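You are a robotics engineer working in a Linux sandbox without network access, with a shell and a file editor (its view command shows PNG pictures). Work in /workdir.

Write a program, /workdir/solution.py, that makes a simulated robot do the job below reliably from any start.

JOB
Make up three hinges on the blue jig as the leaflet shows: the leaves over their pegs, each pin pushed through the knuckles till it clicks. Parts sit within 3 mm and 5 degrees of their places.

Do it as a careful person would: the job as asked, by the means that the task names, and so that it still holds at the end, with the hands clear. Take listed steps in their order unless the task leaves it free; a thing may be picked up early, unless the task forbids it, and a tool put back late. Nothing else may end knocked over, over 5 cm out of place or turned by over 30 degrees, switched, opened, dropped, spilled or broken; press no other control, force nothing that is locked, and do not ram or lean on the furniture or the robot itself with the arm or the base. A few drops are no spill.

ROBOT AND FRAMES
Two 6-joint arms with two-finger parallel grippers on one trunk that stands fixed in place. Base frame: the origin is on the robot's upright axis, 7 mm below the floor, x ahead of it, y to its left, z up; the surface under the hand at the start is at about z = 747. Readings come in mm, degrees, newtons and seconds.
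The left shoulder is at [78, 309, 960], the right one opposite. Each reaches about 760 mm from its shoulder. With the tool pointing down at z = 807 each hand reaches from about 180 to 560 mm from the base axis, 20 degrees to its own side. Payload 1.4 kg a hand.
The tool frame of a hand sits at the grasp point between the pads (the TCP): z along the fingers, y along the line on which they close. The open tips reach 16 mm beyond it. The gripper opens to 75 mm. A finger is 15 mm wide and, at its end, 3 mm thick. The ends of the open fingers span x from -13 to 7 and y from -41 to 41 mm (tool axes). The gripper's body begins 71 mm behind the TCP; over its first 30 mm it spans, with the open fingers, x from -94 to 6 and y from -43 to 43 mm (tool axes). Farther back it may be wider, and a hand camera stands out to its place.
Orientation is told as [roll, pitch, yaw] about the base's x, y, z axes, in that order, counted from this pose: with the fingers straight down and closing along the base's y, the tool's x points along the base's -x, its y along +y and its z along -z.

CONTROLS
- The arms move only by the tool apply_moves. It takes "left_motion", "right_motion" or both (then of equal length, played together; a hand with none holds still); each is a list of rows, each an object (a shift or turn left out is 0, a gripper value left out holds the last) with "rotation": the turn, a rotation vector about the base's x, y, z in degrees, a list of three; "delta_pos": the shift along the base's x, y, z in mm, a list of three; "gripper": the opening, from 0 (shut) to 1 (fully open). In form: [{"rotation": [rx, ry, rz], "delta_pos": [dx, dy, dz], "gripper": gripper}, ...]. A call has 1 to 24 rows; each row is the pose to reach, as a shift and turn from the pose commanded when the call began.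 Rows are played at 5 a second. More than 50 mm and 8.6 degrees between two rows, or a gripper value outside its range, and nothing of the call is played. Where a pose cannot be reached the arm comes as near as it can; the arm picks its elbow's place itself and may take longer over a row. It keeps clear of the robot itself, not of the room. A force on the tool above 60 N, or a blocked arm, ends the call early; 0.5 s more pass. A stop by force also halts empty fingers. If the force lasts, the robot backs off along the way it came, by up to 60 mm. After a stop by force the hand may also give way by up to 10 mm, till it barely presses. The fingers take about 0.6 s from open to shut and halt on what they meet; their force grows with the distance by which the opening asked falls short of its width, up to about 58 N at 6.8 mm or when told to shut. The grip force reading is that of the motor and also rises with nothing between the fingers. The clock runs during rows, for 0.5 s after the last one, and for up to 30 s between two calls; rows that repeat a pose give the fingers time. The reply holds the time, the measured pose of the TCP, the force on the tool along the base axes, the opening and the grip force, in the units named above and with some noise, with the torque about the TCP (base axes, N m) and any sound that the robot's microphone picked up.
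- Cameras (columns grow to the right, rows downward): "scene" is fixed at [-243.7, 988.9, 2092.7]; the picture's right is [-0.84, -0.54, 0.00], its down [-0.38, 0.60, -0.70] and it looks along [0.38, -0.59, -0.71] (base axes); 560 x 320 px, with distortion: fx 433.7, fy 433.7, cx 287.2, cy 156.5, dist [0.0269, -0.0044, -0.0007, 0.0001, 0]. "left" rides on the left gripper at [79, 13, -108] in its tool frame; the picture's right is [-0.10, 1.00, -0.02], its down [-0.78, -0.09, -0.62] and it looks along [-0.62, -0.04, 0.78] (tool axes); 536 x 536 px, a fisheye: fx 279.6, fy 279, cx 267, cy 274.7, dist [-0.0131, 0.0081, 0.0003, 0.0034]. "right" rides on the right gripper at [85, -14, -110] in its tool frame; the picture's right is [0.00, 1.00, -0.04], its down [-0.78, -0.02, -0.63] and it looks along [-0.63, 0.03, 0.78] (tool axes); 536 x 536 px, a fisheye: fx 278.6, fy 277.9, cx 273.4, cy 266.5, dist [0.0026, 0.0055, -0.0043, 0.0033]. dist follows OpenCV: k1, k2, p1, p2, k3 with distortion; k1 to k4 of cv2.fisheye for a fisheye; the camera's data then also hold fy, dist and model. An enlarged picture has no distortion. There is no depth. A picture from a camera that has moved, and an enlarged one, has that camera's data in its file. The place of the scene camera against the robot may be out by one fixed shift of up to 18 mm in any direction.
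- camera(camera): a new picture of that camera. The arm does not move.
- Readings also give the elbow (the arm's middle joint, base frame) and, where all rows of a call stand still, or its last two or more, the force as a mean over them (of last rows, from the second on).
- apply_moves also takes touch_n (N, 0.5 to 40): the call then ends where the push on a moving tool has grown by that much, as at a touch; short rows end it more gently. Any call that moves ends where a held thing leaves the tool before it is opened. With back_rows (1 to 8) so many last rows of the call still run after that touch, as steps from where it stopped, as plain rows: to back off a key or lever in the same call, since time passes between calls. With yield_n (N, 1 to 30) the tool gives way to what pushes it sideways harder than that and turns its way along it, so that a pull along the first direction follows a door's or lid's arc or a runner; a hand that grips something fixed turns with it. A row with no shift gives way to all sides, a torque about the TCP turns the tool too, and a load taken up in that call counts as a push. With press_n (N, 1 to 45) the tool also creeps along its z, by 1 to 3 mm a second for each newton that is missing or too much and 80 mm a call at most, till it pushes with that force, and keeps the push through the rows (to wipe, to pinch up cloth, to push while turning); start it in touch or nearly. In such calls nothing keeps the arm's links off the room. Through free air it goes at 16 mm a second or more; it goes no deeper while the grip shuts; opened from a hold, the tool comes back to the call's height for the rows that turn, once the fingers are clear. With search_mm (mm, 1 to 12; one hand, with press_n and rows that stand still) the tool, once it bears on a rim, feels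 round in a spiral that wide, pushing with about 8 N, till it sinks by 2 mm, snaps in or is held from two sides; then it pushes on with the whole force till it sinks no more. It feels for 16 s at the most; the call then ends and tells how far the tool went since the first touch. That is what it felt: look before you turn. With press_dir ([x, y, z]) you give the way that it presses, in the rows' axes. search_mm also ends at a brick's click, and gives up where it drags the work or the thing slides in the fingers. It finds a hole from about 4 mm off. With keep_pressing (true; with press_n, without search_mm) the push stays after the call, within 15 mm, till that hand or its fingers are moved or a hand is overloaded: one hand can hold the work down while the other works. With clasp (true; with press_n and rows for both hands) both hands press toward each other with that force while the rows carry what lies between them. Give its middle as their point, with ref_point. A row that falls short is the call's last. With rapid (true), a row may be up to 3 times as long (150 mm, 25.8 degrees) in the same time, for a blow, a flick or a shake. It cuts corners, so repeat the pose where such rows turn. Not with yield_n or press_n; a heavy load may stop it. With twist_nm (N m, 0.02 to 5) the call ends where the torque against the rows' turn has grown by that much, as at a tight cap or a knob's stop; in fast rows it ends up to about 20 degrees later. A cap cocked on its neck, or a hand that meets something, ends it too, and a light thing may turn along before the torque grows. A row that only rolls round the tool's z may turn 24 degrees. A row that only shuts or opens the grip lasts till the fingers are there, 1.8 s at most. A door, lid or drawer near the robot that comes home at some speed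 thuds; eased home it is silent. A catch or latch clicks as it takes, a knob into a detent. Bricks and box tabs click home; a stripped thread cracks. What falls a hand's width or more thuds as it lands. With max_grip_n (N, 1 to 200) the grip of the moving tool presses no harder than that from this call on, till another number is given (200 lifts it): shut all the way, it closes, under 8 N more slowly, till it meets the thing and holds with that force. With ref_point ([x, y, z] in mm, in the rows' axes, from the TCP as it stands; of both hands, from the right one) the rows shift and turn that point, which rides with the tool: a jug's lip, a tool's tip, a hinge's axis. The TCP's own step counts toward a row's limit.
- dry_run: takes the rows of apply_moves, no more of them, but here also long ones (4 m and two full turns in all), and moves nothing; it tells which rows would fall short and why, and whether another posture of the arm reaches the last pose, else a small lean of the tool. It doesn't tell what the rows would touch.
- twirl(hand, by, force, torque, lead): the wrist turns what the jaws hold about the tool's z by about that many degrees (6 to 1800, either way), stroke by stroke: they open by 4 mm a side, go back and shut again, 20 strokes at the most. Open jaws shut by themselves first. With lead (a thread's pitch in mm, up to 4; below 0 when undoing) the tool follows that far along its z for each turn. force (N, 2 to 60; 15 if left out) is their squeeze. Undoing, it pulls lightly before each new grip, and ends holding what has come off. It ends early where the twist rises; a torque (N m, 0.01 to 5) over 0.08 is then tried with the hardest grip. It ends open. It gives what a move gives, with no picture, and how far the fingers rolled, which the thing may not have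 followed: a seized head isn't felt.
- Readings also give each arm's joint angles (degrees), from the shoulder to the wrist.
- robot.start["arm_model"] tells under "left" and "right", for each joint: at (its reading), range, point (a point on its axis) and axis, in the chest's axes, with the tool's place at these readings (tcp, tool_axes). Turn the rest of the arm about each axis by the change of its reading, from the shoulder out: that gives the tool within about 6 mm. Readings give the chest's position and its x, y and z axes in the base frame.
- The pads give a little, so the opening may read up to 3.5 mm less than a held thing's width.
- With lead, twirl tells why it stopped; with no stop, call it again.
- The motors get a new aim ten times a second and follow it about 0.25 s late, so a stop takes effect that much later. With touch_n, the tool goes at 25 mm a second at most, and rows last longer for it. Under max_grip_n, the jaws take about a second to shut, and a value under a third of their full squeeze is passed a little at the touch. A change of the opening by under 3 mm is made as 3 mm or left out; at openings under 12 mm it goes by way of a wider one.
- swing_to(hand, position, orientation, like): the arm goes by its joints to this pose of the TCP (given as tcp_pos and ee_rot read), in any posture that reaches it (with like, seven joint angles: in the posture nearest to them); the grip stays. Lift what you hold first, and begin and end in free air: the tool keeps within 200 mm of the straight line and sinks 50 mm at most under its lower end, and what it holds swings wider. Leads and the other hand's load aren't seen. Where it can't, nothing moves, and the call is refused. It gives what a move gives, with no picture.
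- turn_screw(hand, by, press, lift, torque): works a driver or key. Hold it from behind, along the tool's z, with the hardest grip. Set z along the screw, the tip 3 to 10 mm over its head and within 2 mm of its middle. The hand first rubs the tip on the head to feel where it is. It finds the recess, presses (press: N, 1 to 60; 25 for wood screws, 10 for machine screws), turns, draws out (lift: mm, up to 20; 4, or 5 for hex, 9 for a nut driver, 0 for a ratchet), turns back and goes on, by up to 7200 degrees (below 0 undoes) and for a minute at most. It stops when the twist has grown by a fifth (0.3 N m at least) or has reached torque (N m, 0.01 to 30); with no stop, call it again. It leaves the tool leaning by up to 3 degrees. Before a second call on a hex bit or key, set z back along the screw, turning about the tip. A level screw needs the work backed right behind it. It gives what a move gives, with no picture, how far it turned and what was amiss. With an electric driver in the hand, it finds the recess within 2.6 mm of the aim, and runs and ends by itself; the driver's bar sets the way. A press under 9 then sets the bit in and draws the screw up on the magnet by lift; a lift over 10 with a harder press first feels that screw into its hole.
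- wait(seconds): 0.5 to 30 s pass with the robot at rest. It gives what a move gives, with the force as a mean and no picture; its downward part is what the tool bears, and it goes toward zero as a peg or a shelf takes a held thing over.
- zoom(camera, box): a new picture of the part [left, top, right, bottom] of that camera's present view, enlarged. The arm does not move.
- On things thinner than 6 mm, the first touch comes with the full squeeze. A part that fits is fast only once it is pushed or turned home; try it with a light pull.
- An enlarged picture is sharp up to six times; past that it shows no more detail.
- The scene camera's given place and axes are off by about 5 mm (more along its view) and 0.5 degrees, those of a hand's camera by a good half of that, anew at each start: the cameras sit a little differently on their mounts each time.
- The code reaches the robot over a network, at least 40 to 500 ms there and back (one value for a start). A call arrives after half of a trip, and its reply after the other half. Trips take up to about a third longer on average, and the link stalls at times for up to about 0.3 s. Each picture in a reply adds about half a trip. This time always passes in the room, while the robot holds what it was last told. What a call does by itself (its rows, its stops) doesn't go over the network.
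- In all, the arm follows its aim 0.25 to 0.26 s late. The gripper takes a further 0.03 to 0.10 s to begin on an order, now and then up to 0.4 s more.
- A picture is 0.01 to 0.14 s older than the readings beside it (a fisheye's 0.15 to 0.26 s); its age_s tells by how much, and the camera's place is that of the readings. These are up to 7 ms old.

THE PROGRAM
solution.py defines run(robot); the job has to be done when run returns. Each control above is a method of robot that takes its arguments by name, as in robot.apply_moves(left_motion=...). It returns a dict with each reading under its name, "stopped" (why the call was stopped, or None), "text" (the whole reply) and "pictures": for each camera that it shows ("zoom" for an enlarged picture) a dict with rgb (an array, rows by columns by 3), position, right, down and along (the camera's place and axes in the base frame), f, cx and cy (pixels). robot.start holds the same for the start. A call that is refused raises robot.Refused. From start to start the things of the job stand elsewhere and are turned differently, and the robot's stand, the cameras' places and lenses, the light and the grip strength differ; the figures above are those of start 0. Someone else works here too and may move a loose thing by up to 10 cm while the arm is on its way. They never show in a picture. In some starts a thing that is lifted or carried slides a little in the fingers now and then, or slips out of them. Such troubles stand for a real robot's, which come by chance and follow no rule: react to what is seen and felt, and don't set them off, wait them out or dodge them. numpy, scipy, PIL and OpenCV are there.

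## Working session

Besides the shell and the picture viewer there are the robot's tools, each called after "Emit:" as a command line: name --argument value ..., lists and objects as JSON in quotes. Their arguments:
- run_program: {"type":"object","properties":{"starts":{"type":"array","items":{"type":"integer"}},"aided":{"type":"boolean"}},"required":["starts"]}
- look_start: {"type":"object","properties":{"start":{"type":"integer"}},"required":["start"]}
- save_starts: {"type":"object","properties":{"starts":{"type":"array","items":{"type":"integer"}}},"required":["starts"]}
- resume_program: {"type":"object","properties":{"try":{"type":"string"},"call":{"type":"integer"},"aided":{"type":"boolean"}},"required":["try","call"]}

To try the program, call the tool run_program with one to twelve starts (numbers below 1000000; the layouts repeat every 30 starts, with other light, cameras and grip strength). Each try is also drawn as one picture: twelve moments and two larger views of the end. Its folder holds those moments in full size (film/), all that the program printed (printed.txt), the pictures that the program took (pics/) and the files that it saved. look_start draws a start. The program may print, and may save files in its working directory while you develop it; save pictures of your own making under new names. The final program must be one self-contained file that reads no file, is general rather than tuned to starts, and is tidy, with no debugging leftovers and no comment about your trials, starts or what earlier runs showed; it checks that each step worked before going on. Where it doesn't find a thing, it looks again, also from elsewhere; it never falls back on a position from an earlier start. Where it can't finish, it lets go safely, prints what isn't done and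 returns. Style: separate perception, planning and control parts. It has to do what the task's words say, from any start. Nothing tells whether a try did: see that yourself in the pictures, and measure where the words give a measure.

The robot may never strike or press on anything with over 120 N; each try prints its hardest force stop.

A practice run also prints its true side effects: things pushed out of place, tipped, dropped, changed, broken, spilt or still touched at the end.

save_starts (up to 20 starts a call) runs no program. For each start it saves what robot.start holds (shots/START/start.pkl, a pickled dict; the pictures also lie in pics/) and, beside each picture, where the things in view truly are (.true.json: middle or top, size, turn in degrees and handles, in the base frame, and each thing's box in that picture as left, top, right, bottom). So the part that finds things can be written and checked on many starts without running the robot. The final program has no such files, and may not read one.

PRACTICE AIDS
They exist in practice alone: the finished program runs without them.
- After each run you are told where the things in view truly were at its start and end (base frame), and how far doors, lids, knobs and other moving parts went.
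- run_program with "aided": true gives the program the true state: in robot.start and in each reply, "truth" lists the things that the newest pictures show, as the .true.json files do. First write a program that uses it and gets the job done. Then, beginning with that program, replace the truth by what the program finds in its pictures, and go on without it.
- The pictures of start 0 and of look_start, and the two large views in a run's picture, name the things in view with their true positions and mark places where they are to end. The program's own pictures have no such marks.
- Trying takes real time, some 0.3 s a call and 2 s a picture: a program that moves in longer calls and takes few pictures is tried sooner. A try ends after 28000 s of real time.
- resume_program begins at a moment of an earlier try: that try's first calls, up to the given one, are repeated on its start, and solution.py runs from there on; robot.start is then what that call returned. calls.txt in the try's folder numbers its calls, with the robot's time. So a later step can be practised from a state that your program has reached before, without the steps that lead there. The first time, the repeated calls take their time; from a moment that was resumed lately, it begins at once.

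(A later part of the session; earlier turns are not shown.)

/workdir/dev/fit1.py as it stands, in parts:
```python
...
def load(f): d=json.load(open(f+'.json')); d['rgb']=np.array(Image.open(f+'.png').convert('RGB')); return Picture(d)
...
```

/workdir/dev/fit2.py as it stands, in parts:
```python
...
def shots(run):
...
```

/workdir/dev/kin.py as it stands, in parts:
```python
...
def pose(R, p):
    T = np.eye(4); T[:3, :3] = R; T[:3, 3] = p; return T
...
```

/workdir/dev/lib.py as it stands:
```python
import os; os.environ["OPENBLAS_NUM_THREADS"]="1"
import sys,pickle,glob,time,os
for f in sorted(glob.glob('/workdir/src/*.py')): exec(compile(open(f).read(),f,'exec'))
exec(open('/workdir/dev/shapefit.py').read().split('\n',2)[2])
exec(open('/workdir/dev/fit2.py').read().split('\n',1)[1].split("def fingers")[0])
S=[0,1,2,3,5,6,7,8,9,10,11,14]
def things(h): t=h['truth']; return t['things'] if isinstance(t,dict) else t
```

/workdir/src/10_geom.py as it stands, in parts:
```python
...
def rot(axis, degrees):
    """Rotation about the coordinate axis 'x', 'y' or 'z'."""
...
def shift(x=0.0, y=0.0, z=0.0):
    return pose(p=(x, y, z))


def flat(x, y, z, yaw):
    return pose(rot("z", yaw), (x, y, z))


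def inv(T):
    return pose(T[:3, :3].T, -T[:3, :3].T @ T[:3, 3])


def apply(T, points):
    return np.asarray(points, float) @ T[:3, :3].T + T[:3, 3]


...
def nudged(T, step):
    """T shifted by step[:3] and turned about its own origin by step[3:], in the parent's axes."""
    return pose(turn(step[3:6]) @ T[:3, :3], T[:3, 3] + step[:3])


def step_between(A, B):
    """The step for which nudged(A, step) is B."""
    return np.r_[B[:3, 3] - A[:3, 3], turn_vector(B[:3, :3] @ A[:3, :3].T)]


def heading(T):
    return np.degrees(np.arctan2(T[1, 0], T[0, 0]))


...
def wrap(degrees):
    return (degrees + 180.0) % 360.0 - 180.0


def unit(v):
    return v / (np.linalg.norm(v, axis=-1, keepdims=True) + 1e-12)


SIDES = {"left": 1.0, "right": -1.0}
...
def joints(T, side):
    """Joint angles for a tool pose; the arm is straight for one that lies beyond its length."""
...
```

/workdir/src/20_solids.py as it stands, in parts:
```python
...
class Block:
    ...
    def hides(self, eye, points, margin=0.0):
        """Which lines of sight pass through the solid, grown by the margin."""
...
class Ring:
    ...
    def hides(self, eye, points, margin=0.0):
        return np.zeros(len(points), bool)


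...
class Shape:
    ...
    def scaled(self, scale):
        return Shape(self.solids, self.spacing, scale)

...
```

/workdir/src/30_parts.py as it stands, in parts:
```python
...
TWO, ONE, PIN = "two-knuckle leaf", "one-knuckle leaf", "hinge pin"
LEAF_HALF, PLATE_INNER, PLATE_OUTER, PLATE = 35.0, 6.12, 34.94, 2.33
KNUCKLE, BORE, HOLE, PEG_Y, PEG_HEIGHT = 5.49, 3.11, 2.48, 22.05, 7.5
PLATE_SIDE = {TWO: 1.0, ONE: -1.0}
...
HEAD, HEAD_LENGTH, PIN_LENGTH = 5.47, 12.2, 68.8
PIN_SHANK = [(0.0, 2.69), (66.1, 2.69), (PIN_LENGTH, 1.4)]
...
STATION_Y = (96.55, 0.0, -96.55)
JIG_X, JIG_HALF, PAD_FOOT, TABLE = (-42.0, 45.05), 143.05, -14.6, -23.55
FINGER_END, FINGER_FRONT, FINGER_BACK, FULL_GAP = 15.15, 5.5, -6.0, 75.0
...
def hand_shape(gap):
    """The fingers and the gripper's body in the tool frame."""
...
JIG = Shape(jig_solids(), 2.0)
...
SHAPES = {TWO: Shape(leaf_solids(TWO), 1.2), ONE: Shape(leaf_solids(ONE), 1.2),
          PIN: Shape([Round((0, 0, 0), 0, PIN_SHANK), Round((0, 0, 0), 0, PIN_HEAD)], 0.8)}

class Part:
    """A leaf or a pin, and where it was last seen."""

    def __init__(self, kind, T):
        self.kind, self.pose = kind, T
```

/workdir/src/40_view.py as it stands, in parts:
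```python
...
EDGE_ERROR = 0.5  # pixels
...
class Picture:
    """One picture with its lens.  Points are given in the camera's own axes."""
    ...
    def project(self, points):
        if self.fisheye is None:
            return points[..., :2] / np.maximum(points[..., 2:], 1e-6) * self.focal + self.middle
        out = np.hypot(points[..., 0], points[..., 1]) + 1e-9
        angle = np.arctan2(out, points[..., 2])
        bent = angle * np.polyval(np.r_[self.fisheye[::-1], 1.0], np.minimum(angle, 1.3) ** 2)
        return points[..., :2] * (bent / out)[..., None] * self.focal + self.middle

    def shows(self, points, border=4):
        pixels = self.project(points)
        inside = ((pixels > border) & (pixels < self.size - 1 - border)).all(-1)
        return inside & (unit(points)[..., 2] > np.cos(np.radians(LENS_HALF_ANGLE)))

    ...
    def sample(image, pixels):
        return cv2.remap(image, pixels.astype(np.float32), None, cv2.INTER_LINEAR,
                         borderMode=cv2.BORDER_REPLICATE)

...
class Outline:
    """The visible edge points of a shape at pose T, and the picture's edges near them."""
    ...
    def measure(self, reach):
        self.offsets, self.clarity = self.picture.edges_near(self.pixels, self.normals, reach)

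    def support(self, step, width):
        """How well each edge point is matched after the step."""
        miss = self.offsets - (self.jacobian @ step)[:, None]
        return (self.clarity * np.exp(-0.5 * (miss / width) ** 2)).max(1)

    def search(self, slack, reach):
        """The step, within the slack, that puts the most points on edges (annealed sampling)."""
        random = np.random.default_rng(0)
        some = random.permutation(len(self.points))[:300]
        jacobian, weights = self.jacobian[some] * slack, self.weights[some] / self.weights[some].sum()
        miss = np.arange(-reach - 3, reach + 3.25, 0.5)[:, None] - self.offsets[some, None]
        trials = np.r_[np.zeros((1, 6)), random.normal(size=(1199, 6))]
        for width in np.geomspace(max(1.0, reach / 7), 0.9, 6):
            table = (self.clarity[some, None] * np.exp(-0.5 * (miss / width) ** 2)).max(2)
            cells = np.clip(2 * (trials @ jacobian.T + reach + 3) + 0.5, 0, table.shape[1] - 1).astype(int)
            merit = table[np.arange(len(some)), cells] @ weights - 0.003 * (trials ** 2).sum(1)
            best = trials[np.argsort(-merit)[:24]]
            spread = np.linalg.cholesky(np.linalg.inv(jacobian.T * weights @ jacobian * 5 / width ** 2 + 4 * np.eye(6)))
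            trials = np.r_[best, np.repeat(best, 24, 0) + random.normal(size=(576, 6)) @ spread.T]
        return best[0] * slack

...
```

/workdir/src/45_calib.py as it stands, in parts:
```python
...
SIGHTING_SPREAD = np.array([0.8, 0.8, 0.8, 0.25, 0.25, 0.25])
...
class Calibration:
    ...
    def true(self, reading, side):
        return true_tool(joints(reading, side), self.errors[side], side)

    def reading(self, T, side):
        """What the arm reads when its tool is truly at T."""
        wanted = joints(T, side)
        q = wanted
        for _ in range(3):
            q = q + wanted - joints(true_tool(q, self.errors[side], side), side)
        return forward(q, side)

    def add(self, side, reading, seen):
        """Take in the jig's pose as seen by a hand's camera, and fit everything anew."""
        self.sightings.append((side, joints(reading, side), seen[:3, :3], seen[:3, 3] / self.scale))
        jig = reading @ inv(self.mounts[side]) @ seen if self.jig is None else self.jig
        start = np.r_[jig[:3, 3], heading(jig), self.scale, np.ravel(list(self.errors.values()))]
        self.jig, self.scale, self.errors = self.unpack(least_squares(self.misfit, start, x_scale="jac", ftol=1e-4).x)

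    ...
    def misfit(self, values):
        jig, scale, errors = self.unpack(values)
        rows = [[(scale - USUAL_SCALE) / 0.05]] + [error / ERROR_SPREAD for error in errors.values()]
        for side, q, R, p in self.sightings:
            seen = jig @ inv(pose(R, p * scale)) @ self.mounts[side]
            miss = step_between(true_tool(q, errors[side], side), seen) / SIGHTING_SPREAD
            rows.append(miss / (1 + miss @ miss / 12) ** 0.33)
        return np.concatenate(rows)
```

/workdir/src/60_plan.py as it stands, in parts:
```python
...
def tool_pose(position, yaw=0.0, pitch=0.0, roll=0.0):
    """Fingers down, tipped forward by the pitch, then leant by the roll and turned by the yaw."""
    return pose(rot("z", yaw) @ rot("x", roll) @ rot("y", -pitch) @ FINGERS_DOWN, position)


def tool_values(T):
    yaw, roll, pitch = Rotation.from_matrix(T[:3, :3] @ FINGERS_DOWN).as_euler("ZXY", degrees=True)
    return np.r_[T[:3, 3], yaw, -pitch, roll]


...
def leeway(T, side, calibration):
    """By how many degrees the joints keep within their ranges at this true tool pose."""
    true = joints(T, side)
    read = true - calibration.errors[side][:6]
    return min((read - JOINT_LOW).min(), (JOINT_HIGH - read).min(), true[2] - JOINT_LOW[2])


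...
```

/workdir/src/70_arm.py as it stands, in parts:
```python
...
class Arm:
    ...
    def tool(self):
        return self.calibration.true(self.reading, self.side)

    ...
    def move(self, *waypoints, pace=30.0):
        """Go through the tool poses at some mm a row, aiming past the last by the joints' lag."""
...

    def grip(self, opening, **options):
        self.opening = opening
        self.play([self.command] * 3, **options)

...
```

View /tmp/m.png

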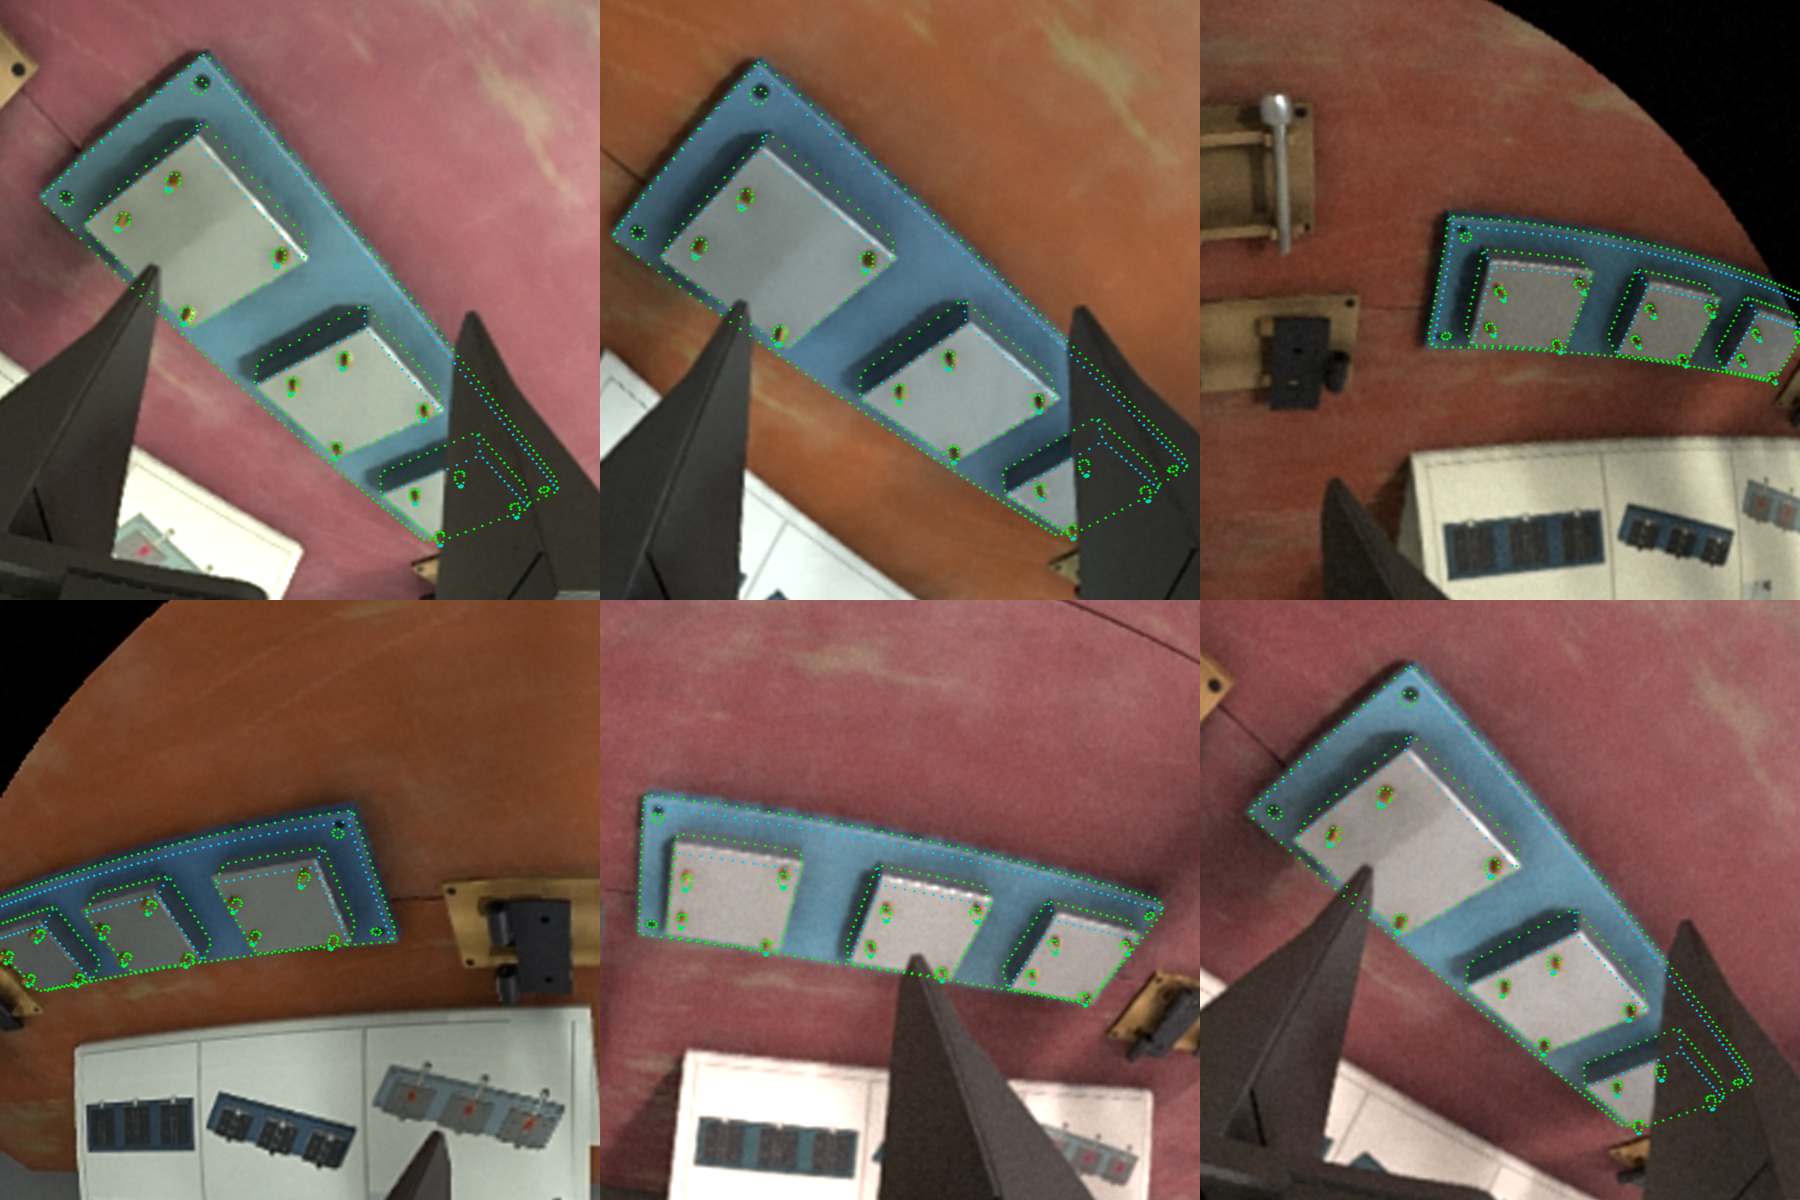

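```bash
cd /workdir && python - <<'E'
s=open('src/40_view.py').read()
s=s[:s.index("    def search(self, slack, reach):")]+'''    def search(self, spread, reach):
        """The step, within the spread, that puts the most points on edges (annealed sampling)."""
        random = np.random.default_rng(0)
        some = random.permutation(len(self.points))[:300]
        jacobian, weights = self.jacobian[some] @ spread, self.weights[some] / self.weights[some].sum()
        miss = np.arange(-reach - 3, reach + 3.25, 0.5)[:, None] - self.offsets[some, None]
        trials = np.r_[np.zeros((1, 6)), random.normal(size=(1199, 6))]
        for width in np.geomspace(max(1.0, reach / 7), 0.9, 6):
            table = (self.clarity[some, None] * np.exp(-0.5 * (miss / width) ** 2)).max(2)
            cells = np.clip(2 * (trials @ jacobian.T + reach + 3) + 0.5, 0, table.shape[1] - 1).astype(int)
            merit = table[np.arange(len(some)), cells] @ weights - 0.003 * (trials ** 2).sum(1)
            best = trials[np.argsort(-merit)[:24]]
            jitter = np.linalg.cholesky(np.linalg.inv(jacobian.T * weights @ jacobian * 5 / width ** 2 + 4 * np.eye(6)))
            trials = np.r_[best, np.repeat(best, 24, 0) + random.normal(size=(576, 6)) @ jitter.T]
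        return spread @ best[0]

    def settle(self, drift, prior, width):
        """Robust least squares step and its information; drift is the way already gone from the guess."""
        step, rows = np.zeros(6), np.arange(len(self.points))
        trust = min(1.0, 150 / len(rows)) / EDGE_ERROR ** 2
        for scale in np.geomspace(width, 0.8, 5):
            miss = self.offsets - (self.jacobian @ step)[:, None]
            weight = self.clarity / (1 + (miss / scale) ** 2) ** 2
            nearest = weight.argmax(1)
            weighted = self.jacobian.T * weight[rows, nearest] * self.weights ** 2 * trust
            information = weighted @ self.jacobian + prior
            step = np.linalg.solve(information, weighted @ self.offsets[rows, nearest] - prior @ drift)
        return step, information


class Fit:
    """A shape fitted to a picture from a guess of its pose in the camera's axes.

    slack is the guess's uncertainty: three shifts and three turns in the shape's own axes, then
    its distance from the camera.  covers lists (shape, pose, margin) of things that may hide it.
    share is the part of its edges that is in view, and score the part of those that is matched.
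    """

    def __init__(self, picture, shape, guess, slack, covers=()):
        ray = np.r_[unit(inv(guess)[:3, 3]) * slack[6], 0, 0, 0]
        variance = np.diag(np.square(slack[:6])) + np.outer(ray, ray)
        self.pose, self.score, self.share, self.doubt = guess, 0.0, 0.0, np.sqrt(np.diag(variance))
        for width in (None, 2.5, 1.2):
            outline = Outline(picture, shape, self.pose, covers)
            if len(outline.points) < 25:
                return
            if width is None:
                spread = np.linalg.cholesky(variance)
                sway = np.percentile(np.linalg.norm(outline.jacobian @ spread, axis=1), 80)
                reach = int(np.clip(2.5 * sway, 4, 60))
                outline.measure(reach)
                step = outline.search(spread, reach)
            else:
                outline.measure(int(2 * width + 1))
                drift = step_between(np.eye(4), inv(guess) @ self.pose)
                step, information = outline.settle(drift, np.linalg.inv(variance), width)
            self.pose = self.pose @ nudged(np.eye(4), step)
        self.score, self.share = np.average(outline.support(step, 1.0), weights=outline.weights), outline.share
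        self.doubt = np.sqrt(np.diag(np.linalg.inv(information)))


class Sight:
    """A picture, with the pose of its camera in the room and the hand that hides part of it."""

    def __init__(self, picture, camera, hand, scale):
        self.picture, self.camera, self.hand, self.scale = picture, camera, hand, scale

    def fit(self, shape, guess, slack, others=(), rounds=2):
        """The best fit of a shape near a guess of its pose in the room; others are parts that may hide it."""
        covers = [(SHAPES[part.kind].scaled(self.scale), inv(self.camera) @ part.pose, 0.8) for part in others]
        best, start = None, inv(self.camera) @ guess
        for narrowing in np.geomspace(1.0, 0.5, rounds):
            fit = Fit(self.picture, shape.scaled(self.scale), start, narrowing * np.array(slack), [self.hand] + covers)
            if best is None or fit.score > best.score + 0.005:
                best, start = fit, fit.pose
        best.pose = self.camera @ best.pose
        return best

    def top_view(self, origin, size, cell):
        """The picture as it falls on a level plane from the origin on, and where it is not hidden."""
        xs, ys = np.mgrid[0:size[0]:cell, 0:size[1]:cell]
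        points = apply(inv(self.camera), np.dstack([xs, ys, np.zeros_like(xs)]) + origin)
        hand, to_tool = self.hand[0], inv(self.hand[1])
        hidden = hand.hides(to_tool[:3, 3], apply(to_tool, points.reshape(-1, 3)), 1.5).reshape(xs.shape)
        colours = Picture.sample(cv2.GaussianBlur(self.picture.rgb, (0, 0), 0.8), self.picture.project(points))
        return colours, self.picture.shows(points) & ~hidden


'''
open('src/40_view.py','w').write(s)
s=open('src/30_parts.py').read()
s=s[:s.index("class Part:")]+'''EXTENT = {TWO: ((-LEAF_HALF, LEAF_HALF), (-KNUCKLE, PLATE_OUTER), (0, 2 * KNUCKLE)),
          ONE: ((-LEAF_HALF, LEAF_HALF), (-PLATE_OUTER, KNUCKLE), (0, 2 * KNUCKLE)),
          PIN: ((-HEAD_LENGTH, PIN_LENGTH), (-HEAD, HEAD), (-HEAD, HEAD))}


class Part:
    """A leaf or a pin, and where it was last seen."""

    def __init__(self, kind, T, scale):
        self.kind, self.pose, self.scale = kind, T, scale

    @property
    def corners(self):
        return apply(self.pose, self.scale * np.array(list(itertools.product(*EXTENT[self.kind]))))

    @property
    def middle(self):
        return self.corners.mean(0)


'''
s=s.replace("0.8)}\n\n\nEXTENT","0.8)}\nEXTENT")
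open('src/30_parts.py','w').write(s)
s=open('src/45_calib.py').read()
s=s.replace('''    def add(self, side, reading, seen):
        """Take in the jig's pose as seen by a hand's camera, and fit everything anew."""
        self.sightings.append((side, joints(reading, side), seen[:3, :3], seen[:3, 3] / self.scale))''','''    def add(self, side, reading, seen, weight):
        """Take in the jig's pose as seen by a hand's camera, and fit everything anew."""
        self.sightings.append((side, joints(reading, side), seen[:3, :3], seen[:3, 3] / self.scale, weight))''')
s=s.replace("for side, q, R, p in self.sightings","for side, q, R, p, weight in self.sightings").replace("seen) / SIGHTING_SPREAD","seen) * weight / SIGHTING_SPREAD")
open('src/45_calib.py','w').write(s)
E
cat > src/50_find.py <<'E'
# ======================================================================================
# Perception: finding the jig and the loose parts
# ======================================================================================

GOOD_FIT = 0.55


def find_jig(sight, height):
    """The fit of the jig, found as a blue oblong near the given height, or None."""
    origin, cell = np.array([150.0, -650.0, height]), 2.0
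    colours, seen = sight.top_view(origin, (750, 1300), cell)
    red, green, blue = np.moveaxis(colours, 2, 0)
    mask = ((blue > 1.15 * red + 3) & (green > red) & seen).astype(np.uint8)
    mask = cv2.morphologyEx(cv2.medianBlur(mask, 3), cv2.MORPH_CLOSE, np.ones((5, 5)))
    eye, fits = sight.camera[:3, 3], []
    for contour in cv2.findContours(mask, cv2.RETR_EXTERNAL, cv2.CHAIN_APPROX_SIMPLE)[0]:
        corners = origin + np.c_[cv2.boxPoints(cv2.minAreaRect(contour))[:, ::-1] * cell, np.zeros(4)]
        short, long = sorted(np.diff(corners[:3], axis=0), key=np.linalg.norm)
        growth = (np.linalg.norm(long) + cell) / (2 * JIG_HALF * sight.scale)
        if 0.75 < growth < 1.3 and 55 < np.linalg.norm(short) < 150:
            middle = eye + (corners.mean(0) - eye) / growth + [0, 0, -PAD_FOOT * sight.scale]
            guess = flat(*middle, np.degrees(np.arctan(-long[0] / (long[1] + 1e-9))))
            fits += [sight.fit(JIG, guess @ pose(rot("x", roll)), (4, 5, 4, 2, 3, 2, 6), rounds=4) for roll in (0, -3, 3)]
    return max((fit for fit in fits if fit.score > 0.48 and fit.share > 0.6), key=lambda fit: fit.score, default=None)


def grey_patches(colours, seen, cell, oblongs, yaws):
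    """Where a grey figure made of oblongs (start, end, width) lies in a top view: (x, y, yaw), best first."""
    tone = np.sqrt(colours + 8.0)
    slope_x, slope_y = cv2.Sobel(tone, -1, 0, 1) / 4, cv2.Sobel(tone, -1, 1, 0) / 4
    grey = np.exp(-(np.log(tone[..., 0] / tone[..., 2]) / 0.17) ** 2) * seen
    length, width = 2 * max(oblong[1] for oblong in oblongs), max(oblong[2] for oblong in oblongs)
    half = int(np.hypot(length, width) / 2 / cell) + 2
    xs, ys = np.mgrid[-half:half + 1, -half:half + 1] * cell

    def sum_over(image, weights):
        return cv2.filter2D(image.astype(np.float32), -1, weights.astype(np.float32))

    def clarity(slope, other):
        excess = np.maximum(slope - 1.5 * other, 0) ** 2 * seen
        return excess / (excess + 0.5)

    merits = []
    for yaw in yaws:
        cos, sin = rot("z", yaw)[:2, 0].tolist()
        along, across = xs * cos + ys * sin, np.abs(ys * cos - xs * sin)
        lengthwise, crosswise = (np.sqrt((slope_x * a + slope_y * b) ** 2 @ np.ones(3, np.float32))
                                 for a, b in ((cos, sin), (-sin, cos)))
        sides = sum(np.exp(-((across - w / 2) / cell) ** 2) * (along > a) * (along < b) for a, b, w in oblongs)
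        ends = sum(1.5 * np.exp(-((along - x) / cell) ** 2) * (across < w / 2) for *span, w in oblongs for x in span)
        inside = sum((along > a) * (along < b) * (across < (w - cell) / 2) for a, b, w in oblongs)
        edges = sum_over(clarity(crosswise, lengthwise), sides) + sum_over(clarity(lengthwise, crosswise), ends)
        merits.append(edges / (sides + ends).sum() * (0.25 + 0.75 * sum_over(grey, inside / inside.sum())))
    merit, best, found = np.max(merits, 0), np.argmax(merits, 0), []
    while merit.max() > 0.2 and len(found) < 14:
        row, column = np.unravel_index(merit.argmax(), merit.shape)
        yaw = float(yaws[best[row, column]])
        found.append((row * cell, column * cell, yaw))
        taken = cv2.boxPoints(((float(column), float(row)), ((width + 10) / cell, 1.3 * length / cell), -yaw))
        cv2.fillConvexPoly(merit, taken.round().astype(np.int32), 0.0)
    return found


def find_parts(sight, middle, reach, pins):
    """The pins, or else the leaves, that lie within reach of a point at about its height, clearest first."""
    scale, cell, origin = sight.scale, 1.1 if pins else 1.5, middle - [reach, reach, 0]
    if pins:
        neck = (HEAD_LENGTH - PIN_LENGTH) / 2
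        oblongs = [(neck - HEAD_LENGTH, neck, 2 * HEAD), (neck, neck + PIN_LENGTH, 2 * PIN_SHANK[0][1])]
        yaws, slack = np.arange(-180, 180, 4.0), (4, 1, 1, 0.01, 1, 2, 8)
        origins = {PIN: shift(x=neck * scale)}
    else:
        oblongs = [(-LEAF_HALF, LEAF_HALF, PLATE_OUTER - PLATE_INNER)]
        yaws, slack = np.arange(-90, 90, 4.0), (2, 2.5, 1, 1, 1, 2, 8)
        origins = {kind: shift(0, -side * (PLATE_INNER + PLATE_OUTER) / 2 * scale, -PLATE * scale)
                   for kind, side in PLATE_SIDE.items()}
    colours, seen = sight.top_view(origin, (2 * reach, 2 * reach), cell)
    fits = []
    for x, y, yaw in grey_patches(colours, seen, cell, np.array(oblongs) * scale, yaws):
        guesses = [(kind, flat(*(origin + [x, y, 0]), yaw + flip) @ T) for kind, T in origins.items() for flip in (0, 180)]
        kind, fit = max(((kind, sight.fit(SHAPES[kind], guess, slack, rounds=1)) for kind, guess in guesses),
                        key=lambda pair: pair[1].score)
        fits.append((kind, sight.fit(SHAPES[kind], fit.pose, slack)))
    parts = []
    for kind, fit in sorted(fits, key=lambda pair: -pair[1].score):
        part = Part(kind, fit.pose, scale)
        part.score = fit.score
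        if fit.score > 0.5 and fit.share > 0.7 and all(np.linalg.norm(part.middle - p.middle) > 25 for p in parts):
            parts.append(part)
    return parts


E
cat > dev/find4.py <<'E'
exec(open('/workdir/dev/lib.py').read())
C=pickle.load(open('/tmp/cals.pkl','rb'))
for s in S:
    H=shots(f'008_start{s}'); c=Calibration(); c.errors,c.mounts,c.jig,c.scale=C[s]; th=things(H[0]); line=f'{s}'
    for i,pins in ((12,0),(30,0),(len(H)-3,1),(len(H)-2,1)):
        h=H[i]; sd=h['side']; v=Sight(Picture(h['data']),c.true(h['tool'],sd)@inv(c.mounts[sd]),(hand_shape(75),c.mounts[sd],1.5),c.scale); t=time.time()
        P=find_parts(v,apply(c.jig,[-60 if pins else 30,SIDES[sd]*300,-10 if pins else -14]),150,pins); line+=f' |{time.time()-t:.1f}s'
        for p in P:
            t=min(th,key=lambda t:np.linalg.norm(p.middle-t['centre'])); ok=np.linalg.norm(p.middle-t['centre'])<25 and t['name']==p.kind and abs(wrap(heading(p.pose)-t['yaw']-90))<8
            line+=f" {'' if ok else 'X'}{p.score*100:.0f}({(inv(c.jig)@p.pose)[2,3]:.0f})"
    print(line)
E
python dev/find4.py
```

```text
0 |1.3s 74(-9) 74(-13) 66(-14) |0.5s 71(-11) 69(-12) 64(-12) |1.0s X72(-56) 62(-8) 61(-11) |1.1s 80(-5) 79(-6) 75(-5)
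1 |0.9s 69(-9) 68(-12) 59(-13) |1.3s 73(-16) 71(-12) 69(-12) |1.1s 63(-8) 61(-13) 61(-10) |1.3s 77(-7) 77(-7) 66(-7)
2 |0.8s 67(-14) 65(-12) 64(-14) |0.9s 76(-13) 75(-11) 71(-12) |1.3s 63(-7) 59(-14) 58(-12) |1.6s 83(-4) 81(-4) 76(-4) X53(-6)
3 |1.4s 65(-12) 63(-12) 61(-12) |0.8s 71(-18) 67(-13) 62(-13) |0.9s 60(-12) 57(-9) 56(-10) |1.2s 81(-6) 75(-7) 72(-6)
5 |1.3s 81(-11) 74(-11) 63(-12) |0.9s 68(-17) 58(-17) 57(-18) |1.1s X68(-53) 60(-9) 51(-8) |1.1s 77(-5) 69(-6) 64(-6)
6 |1.0s 80(-15) 78(-16) 70(-14) |0.8s 77(-14) 70(-18) 66(-14) |1.3s X73(-48) 60(-10) 59(-12) X50(-3) |1.4s 76(-6) 76(-6) 72(-6)
7 |1.3s X71(-16) X68(-13) X64(-13) |1.0s X77(-9) X74(-8) X71(-12) |1.2s X65(-6) X57(-8) |1.4s X77(-5) X74(-4)
8 |0.9s 81(-13) 76(-14) 74(-13) |0.8s 79(-15) 76(-13) 70(-16) |1.2s 66(-9) 66(-7) 62(-8) |1.5s 88(-5) 86(-4) 79(-5)
9 |1.0s 71(-9) 69(-15) 68(-14) |0.8s 68(-18) 67(-13) 65(-13) |1.1s X81(-49) X75(-45) 60(-11) |1.3s 70(-7) 65(-7) 64(-7)
10 |0.8s 69(-11) 68(-10) 66(-10) |1.0s X79(-6) 73(-6) X70(-13) X58(-29) |1.2s X65(-10) X60(-12) X57(-18) |1.4s 78(-7) 75(-6) 63(-6)
11 |1.3s 79(-10) 69(-12) 69(-12) |0.8s 74(-21) 63(-17) 59(-11) |1.0s X72(-30) 62(-12) 52(-8) |1.2s 81(-8) 78(-8) 78(-8)
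14 |0.7s 72(-14) 70(-13) 60(-12) |1.0s 71(-13) 67(-9) 67(-10) |1.3s X73(-48) 61(-7) X60(10) 60(-8) |1.5s 75(-4) 70(-4) 66(-4)
```

```bash
cd /workdir && python - <<'E'
s=open('src/50_find.py').read()
s=s.replace("(4, 1, 1, 0.01, 1, 2, 8)","(3, 1, 1, 0.01, 0.7, 2, 3)")
s=s.replace("fits.append((kind, sight.fit(SHAPES[kind], fit.pose, slack)))","fits.append((kind, sight.fit(SHAPES[kind], fit.pose, np.array(slack) * 0.6, rounds=1)))")
open('src/50_find.py','w').write(s)

s=open('src/70_arm.py').read()
s=s.replace('''    def grip(self''','''    def settle(self, T, tolerance, tries=8, point=(0, 0, 0)):
        """Correct the pose till a point of the tool is within the tolerance (x, y, z) of its aim."""
        goal = joints(self.calibration.reading(T, self.side), self.side)
        for _ in range(tries):
            if (np.abs(apply(T, point) - apply(self.tool, point)) < tolerance).all():
                return True
            self.move(T, pace=4.0)
            self.trim = np.clip(0.7 * self.trim + 0.35 * (goal - joints(self.reading, self.side)), -0.4, 0.4)
        return False

    def travel(self, T, height):
        """Go to T, by way of the given height unless it lies straight above or below."""
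        ends = self.tool, T
        over = [shift(z=max(0.0, height - end[2, 3])) @ end for end in ends]
        near = np.linalg.norm((T - ends[0])[:2, 3]) < 12 and np.linalg.norm(step_between(*ends)[3:]) < 10
        self.trim = np.zeros(6)
        self.move(*[top for top, end in zip(over, ends) if not near and end[2, 3] < height - 5], T)
        astray = step_between(self.command, self.reading)
        if np.linalg.norm(astray[:3]) > 9 or np.linalg.norm(astray[3:]) > 2.2:
            self.command = self.reading
        if np.linalg.norm(self.tool[:3, 3] - T[:3, 3]) > 8:
            self.move(T)
        return np.linalg.norm(self.tool[:3, 3] - T[:3, 3]) < 12

    def grip(self''')
open('src/70_arm.py','w').write(s)
E
cat >> src/60_plan.py <<'E'
def finger_span(pitch, height):
    """How far a pitched finger reaches behind and ahead of its lowest corner, up to a height above it."""
    tip = (FINGER_FRONT - FINGER_BACK) * rot("y", -pitch)[::2, 0]
    return -height * np.tan(np.radians(pitch)), tip[0] + max(0.0, (height - tip[1]) * np.tan(np.radians(41 - pitch)))


class Grasp:
    """A way for one hand to hold a part: a leaf across its width, a pin by its head."""

    def __init__(self, kind, side, yaw, pitch, scale):
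        self.side, self.pitch = side, pitch
        low, high = scale * np.array(EXTENT[kind][1])
        self.width = high - low
        if kind == PIN:
            corner = [-finger_span(pitch, 8.0)[1] - 1.2, 0.0, -4.8]
        else:
            corner = [-np.mean(finger_span(pitch, 12.0)) * np.cos(np.radians(yaw)), (low + high) / 2, -1.5]
        self.tool = shift(*corner) @ tool_pose((0, 0, 0), yaw, pitch) @ shift(-FINGER_FRONT, 0, -FINGER_END)
        if kind == ONE:  # the finger on the knuckle keeps above the other leaf's plate
            self.tool = shift(y=low) @ pose(rot("x", 4.5)) @ shift(y=-low) @ self.tool

    def cost(self, T, calibration):
        """How awkward this grasp is on a part at T; infinite if the arm can't do it."""
        room = min(leeway(shift(z=z) @ T @ self.tool, self.side, calibration) for z in (0, HOVER))
        if room < 0 or abs(tool_values(T @ self.tool)[3]) > 140:
            return np.inf
        return 1.0 + ((self.pitch - 20) / 20) ** 2 + 0.4 * max(0, self.pitch - 40) + max(0.0, 1 - room / 15) ** 2 * 4


def free_spots(jig, scale, occupied):
    """Places on the table, between the jig and the robot, that are well away from the occupied points."""
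    spots = apply(jig, [(x, y, TABLE * scale) for x in (-115, -150) for y in range(-200, 201, 50)])
    return [spot for spot in spots if spot[0] > 300 and all(np.linalg.norm((spot - p)[:2]) > 105 for p in occupied)]


class Routes:
    """Plans how parts of one kind get to the jig: directly, or laid down on the way and taken anew."""

    def __init__(self, kind, spots, calibration):
        self.calibration = calibration
        self.grasps = [Grasp(kind, side, yaw, pitch, calibration.scale) for side in SIDES
                       for yaw in ((0,) if kind == PIN else (0, 180)) for pitch in range(10, 51, 5)]
        rest = shift(z=HEAD * calibration.scale if kind == PIN else 0.0)
        self.stops = [flat(*spot, yaw) @ rest for spot in spots for yaw in range(-180, 180, 20)]
        self.at_stops = np.array([self.costs(T) for T in self.stops]).reshape(-1, len(self.grasps))

    def costs(self, T):
        return np.array([grasp.cost(T, self.calibration) for grasp in self.grasps])

    def first_leg(self, start, goal):
        """The cheapest route's cost, its first grasp, and its first stop (None if that is the goal)."""
        at_start, direct = self.costs(start), self.costs(goal)
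        onward = direct
        for _ in range(2):
            by_stop = self.at_stops + (self.at_stops + onward).min(1, keepdims=True) + 1.0
            onward = np.minimum(direct, by_stop.min(0, initial=np.inf))
        best = np.argmin(at_start + onward)
        stop = None if direct[best] <= onward[best] else self.stops[by_stop[:, best].argmin()]
        return at_start[best] + onward[best], self.grasps[best], stop


E
sed -i 's/^JOINT_HIGH = .*/&\nHOVER = 45.0  # height above a part from which it is looked at/' src/60_plan.py
cat > dev/plan1.py <<'E'
exec(open('/workdir/dev/lib.py').read())
import json
for s in range(20):
    th={}
    for f in glob.glob(f'shots/{s}/pics/*.true.json')+glob.glob(f'shots/{s}/*.true.json'):
        d=json.load(open(f)); th.update({tuple(t['centre']):t for t in (d['things'] if isinstance(d,dict) else d) if 'centre' in t})
    th=[t for t in th.values() if t['name'] in SHAPES]; pins=sorted([t for t in th if t['name']==PIN],key=lambda t:t['centre'][1])
    if len(pins)<3: print(s,'pins',len(pins)); continue
    c=Calibration(); c.scale=sc=pins[1]['size'][2]/81; c.jig=flat(*pins[1]['centre'],pins[1]['yaw']+90)@shift(63.7*sc,261.5*sc,5.5*sc); line=f'{s} {c.jig[:2,3].round()} {heading(c.jig):.0f}'; t0=time.time()
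    spots=free_spots(c.jig,sc,[np.array(t['centre']) for t in th])
    for kind in SHAPES:
        R=Routes(kind,spots,c); P=[flat(*t['centre'],t['yaw']+90)@shift(*(-sc*np.mean(EXTENT[kind],1))) for t in th if t['name']==kind]
        G=[c.jig@shift(0,y*sc,0)@(shift(-35*sc,0,5.5*sc) if kind==PIN else np.eye(4)) for y in STATION_Y]
        L=[[R.first_leg(p,g) for g in G] for p in P]
        pm=min(itertools.permutations(range(3),len(P)),key=lambda pm:sum(min(99,L[i][j][0]) for i,j in enumerate(pm)))
        line+=' |'+' '.join(f"{L[i][j][0]:.1f}{L[i][j][1].side[0]}{L[i][j][1].pitch}{'*' if L[i][j][2] is not None else ''}" for i,j in enumerate(pm))
    print(line,len(spots),round(time.time()-t0,1))
E
python dev/plan1.py
```

```text
0 [497. -46.] 1 |2.0r20 2.0l20 2.0l20 |2.0l20 2.0r20 2.0r20 |2.0r20 2.0r20 2.0r20 15 2.1
1 [550. -28.] 12 |5.5r30* 2.0l20 3.0l30 |2.5r30 2.5r30 5.0l20* |2.1r25 2.0r20 2.0r20 15 2.1
2 [475. -69.] -9 |2.0r20 2.0l20 2.0l20 |2.0l20 2.0r20 2.0r20 |2.4r15 2.5r10 2.5r10 15 2.1
3 [478. 129.] 11 |2.0l20 2.0l20 2.0l20 |2.5r30 5.0r20* 2.0r20 |2.1l25 2.1r25 2.0r20 14 1.9
4 [505. -76.] -11 |2.5l30 2.0l20 5.1l20* |2.0r20 2.0r20 2.0r20 |2.1r20 2.1r15 2.1r15 15 2.1
5 [459. 180.] 14 |2.0l20 2.5r30 2.0l20 |2.0l20 3.3r35 2.0r20 |2.0l20 3.1r35 2.0r20 11 1.5
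6 [505.  18.] 3 |2.0l20 5.0r20* 5.0r20* |2.0l20 5.0r20* 5.0l20* |2.5r30 2.0r20 2.0r20 15 2.1
7 [ 506. -129.] -4 |2.0l20 4.0l40 5.0l20* |2.0r20 2.0r20 2.0r20 |2.0r20 2.0r20 2.0r20 15 2.1
8 [536.  85.] 12 |2.5r30 2.0l20 2.0l20 |2.0l20 2.6r30 2.5r30 |5.0r20* 2.1r25 2.0r20 15 2.1
9 [528. -26.] 12 |2.0l20 2.1l25 2.6r30 |2.0l20 2.2r25 2.1r25 |2.0r20 2.0r20 2.0r20 15 2.0
10 [545. -34.] 10 |2.5r30 2.0l20 2.5l30 |2.1r25 2.0l20 3.1r35 |2.1r20 2.0r20 2.0r20 15 2.1
11 [488. 112.] 14 |2.0l20 5.1r25* 2.0l20 |2.1r25 2.0l20 5.0r20* |4.0r40 2.1r25 2.0r20 14 1.9
12 [491.  -8.] 2 |2.0l20 2.0l20 3.1l35 |2.1r25 2.0r20 2.0r20 |2.1r20 2.0r20 2.0r20 15 2.0
13 [513. -19.] 4 |2.0l20 2.0l20 5.0l20* |2.1r25 2.0r20 2.0r20 |2.1r25 2.0r20 2.0r20 15 2.1
14 [ 457. -184.] -13 |2.1l25 4.0l40 2.0r20 |2.0r20 5.1l25* 5.0r20* |2.6r10 2.5r10 2.3r15 12 1.7
15 [488.  67.] 14 |5.1r25* 2.0l20 2.0l20 |2.0r20 2.0r20 5.0l20* |2.5r30 2.0r20 2.0r20 14 2.0
16 [515. -30.] -7 |2.0l20 2.1l25 4.0l40 |2.5r30 2.0r20 2.0r20 |3.1r30 2.0r20 2.0r20 15 2.0
17 [510. -25.] 15 |5.0r20* 2.0l20 2.1l20 |5.0l20* 2.4r25 3.1r35 |2.0r20 2.0r20 2.0r20 15 2.1
18 [476.   5.] 7 |5.0r20* 5.0l20* 2.0r20 |2.0l20 2.0r20 2.0l20 |2.0r20 2.0r20 2.0r20 15 2.2
19 [533.  29.] 9 |2.0l20 2.0l20 4.0l40 |2.1r25 2.1r25 3.4r35 |3.1r35 2.0r20 2.0r20 15 2.0
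```

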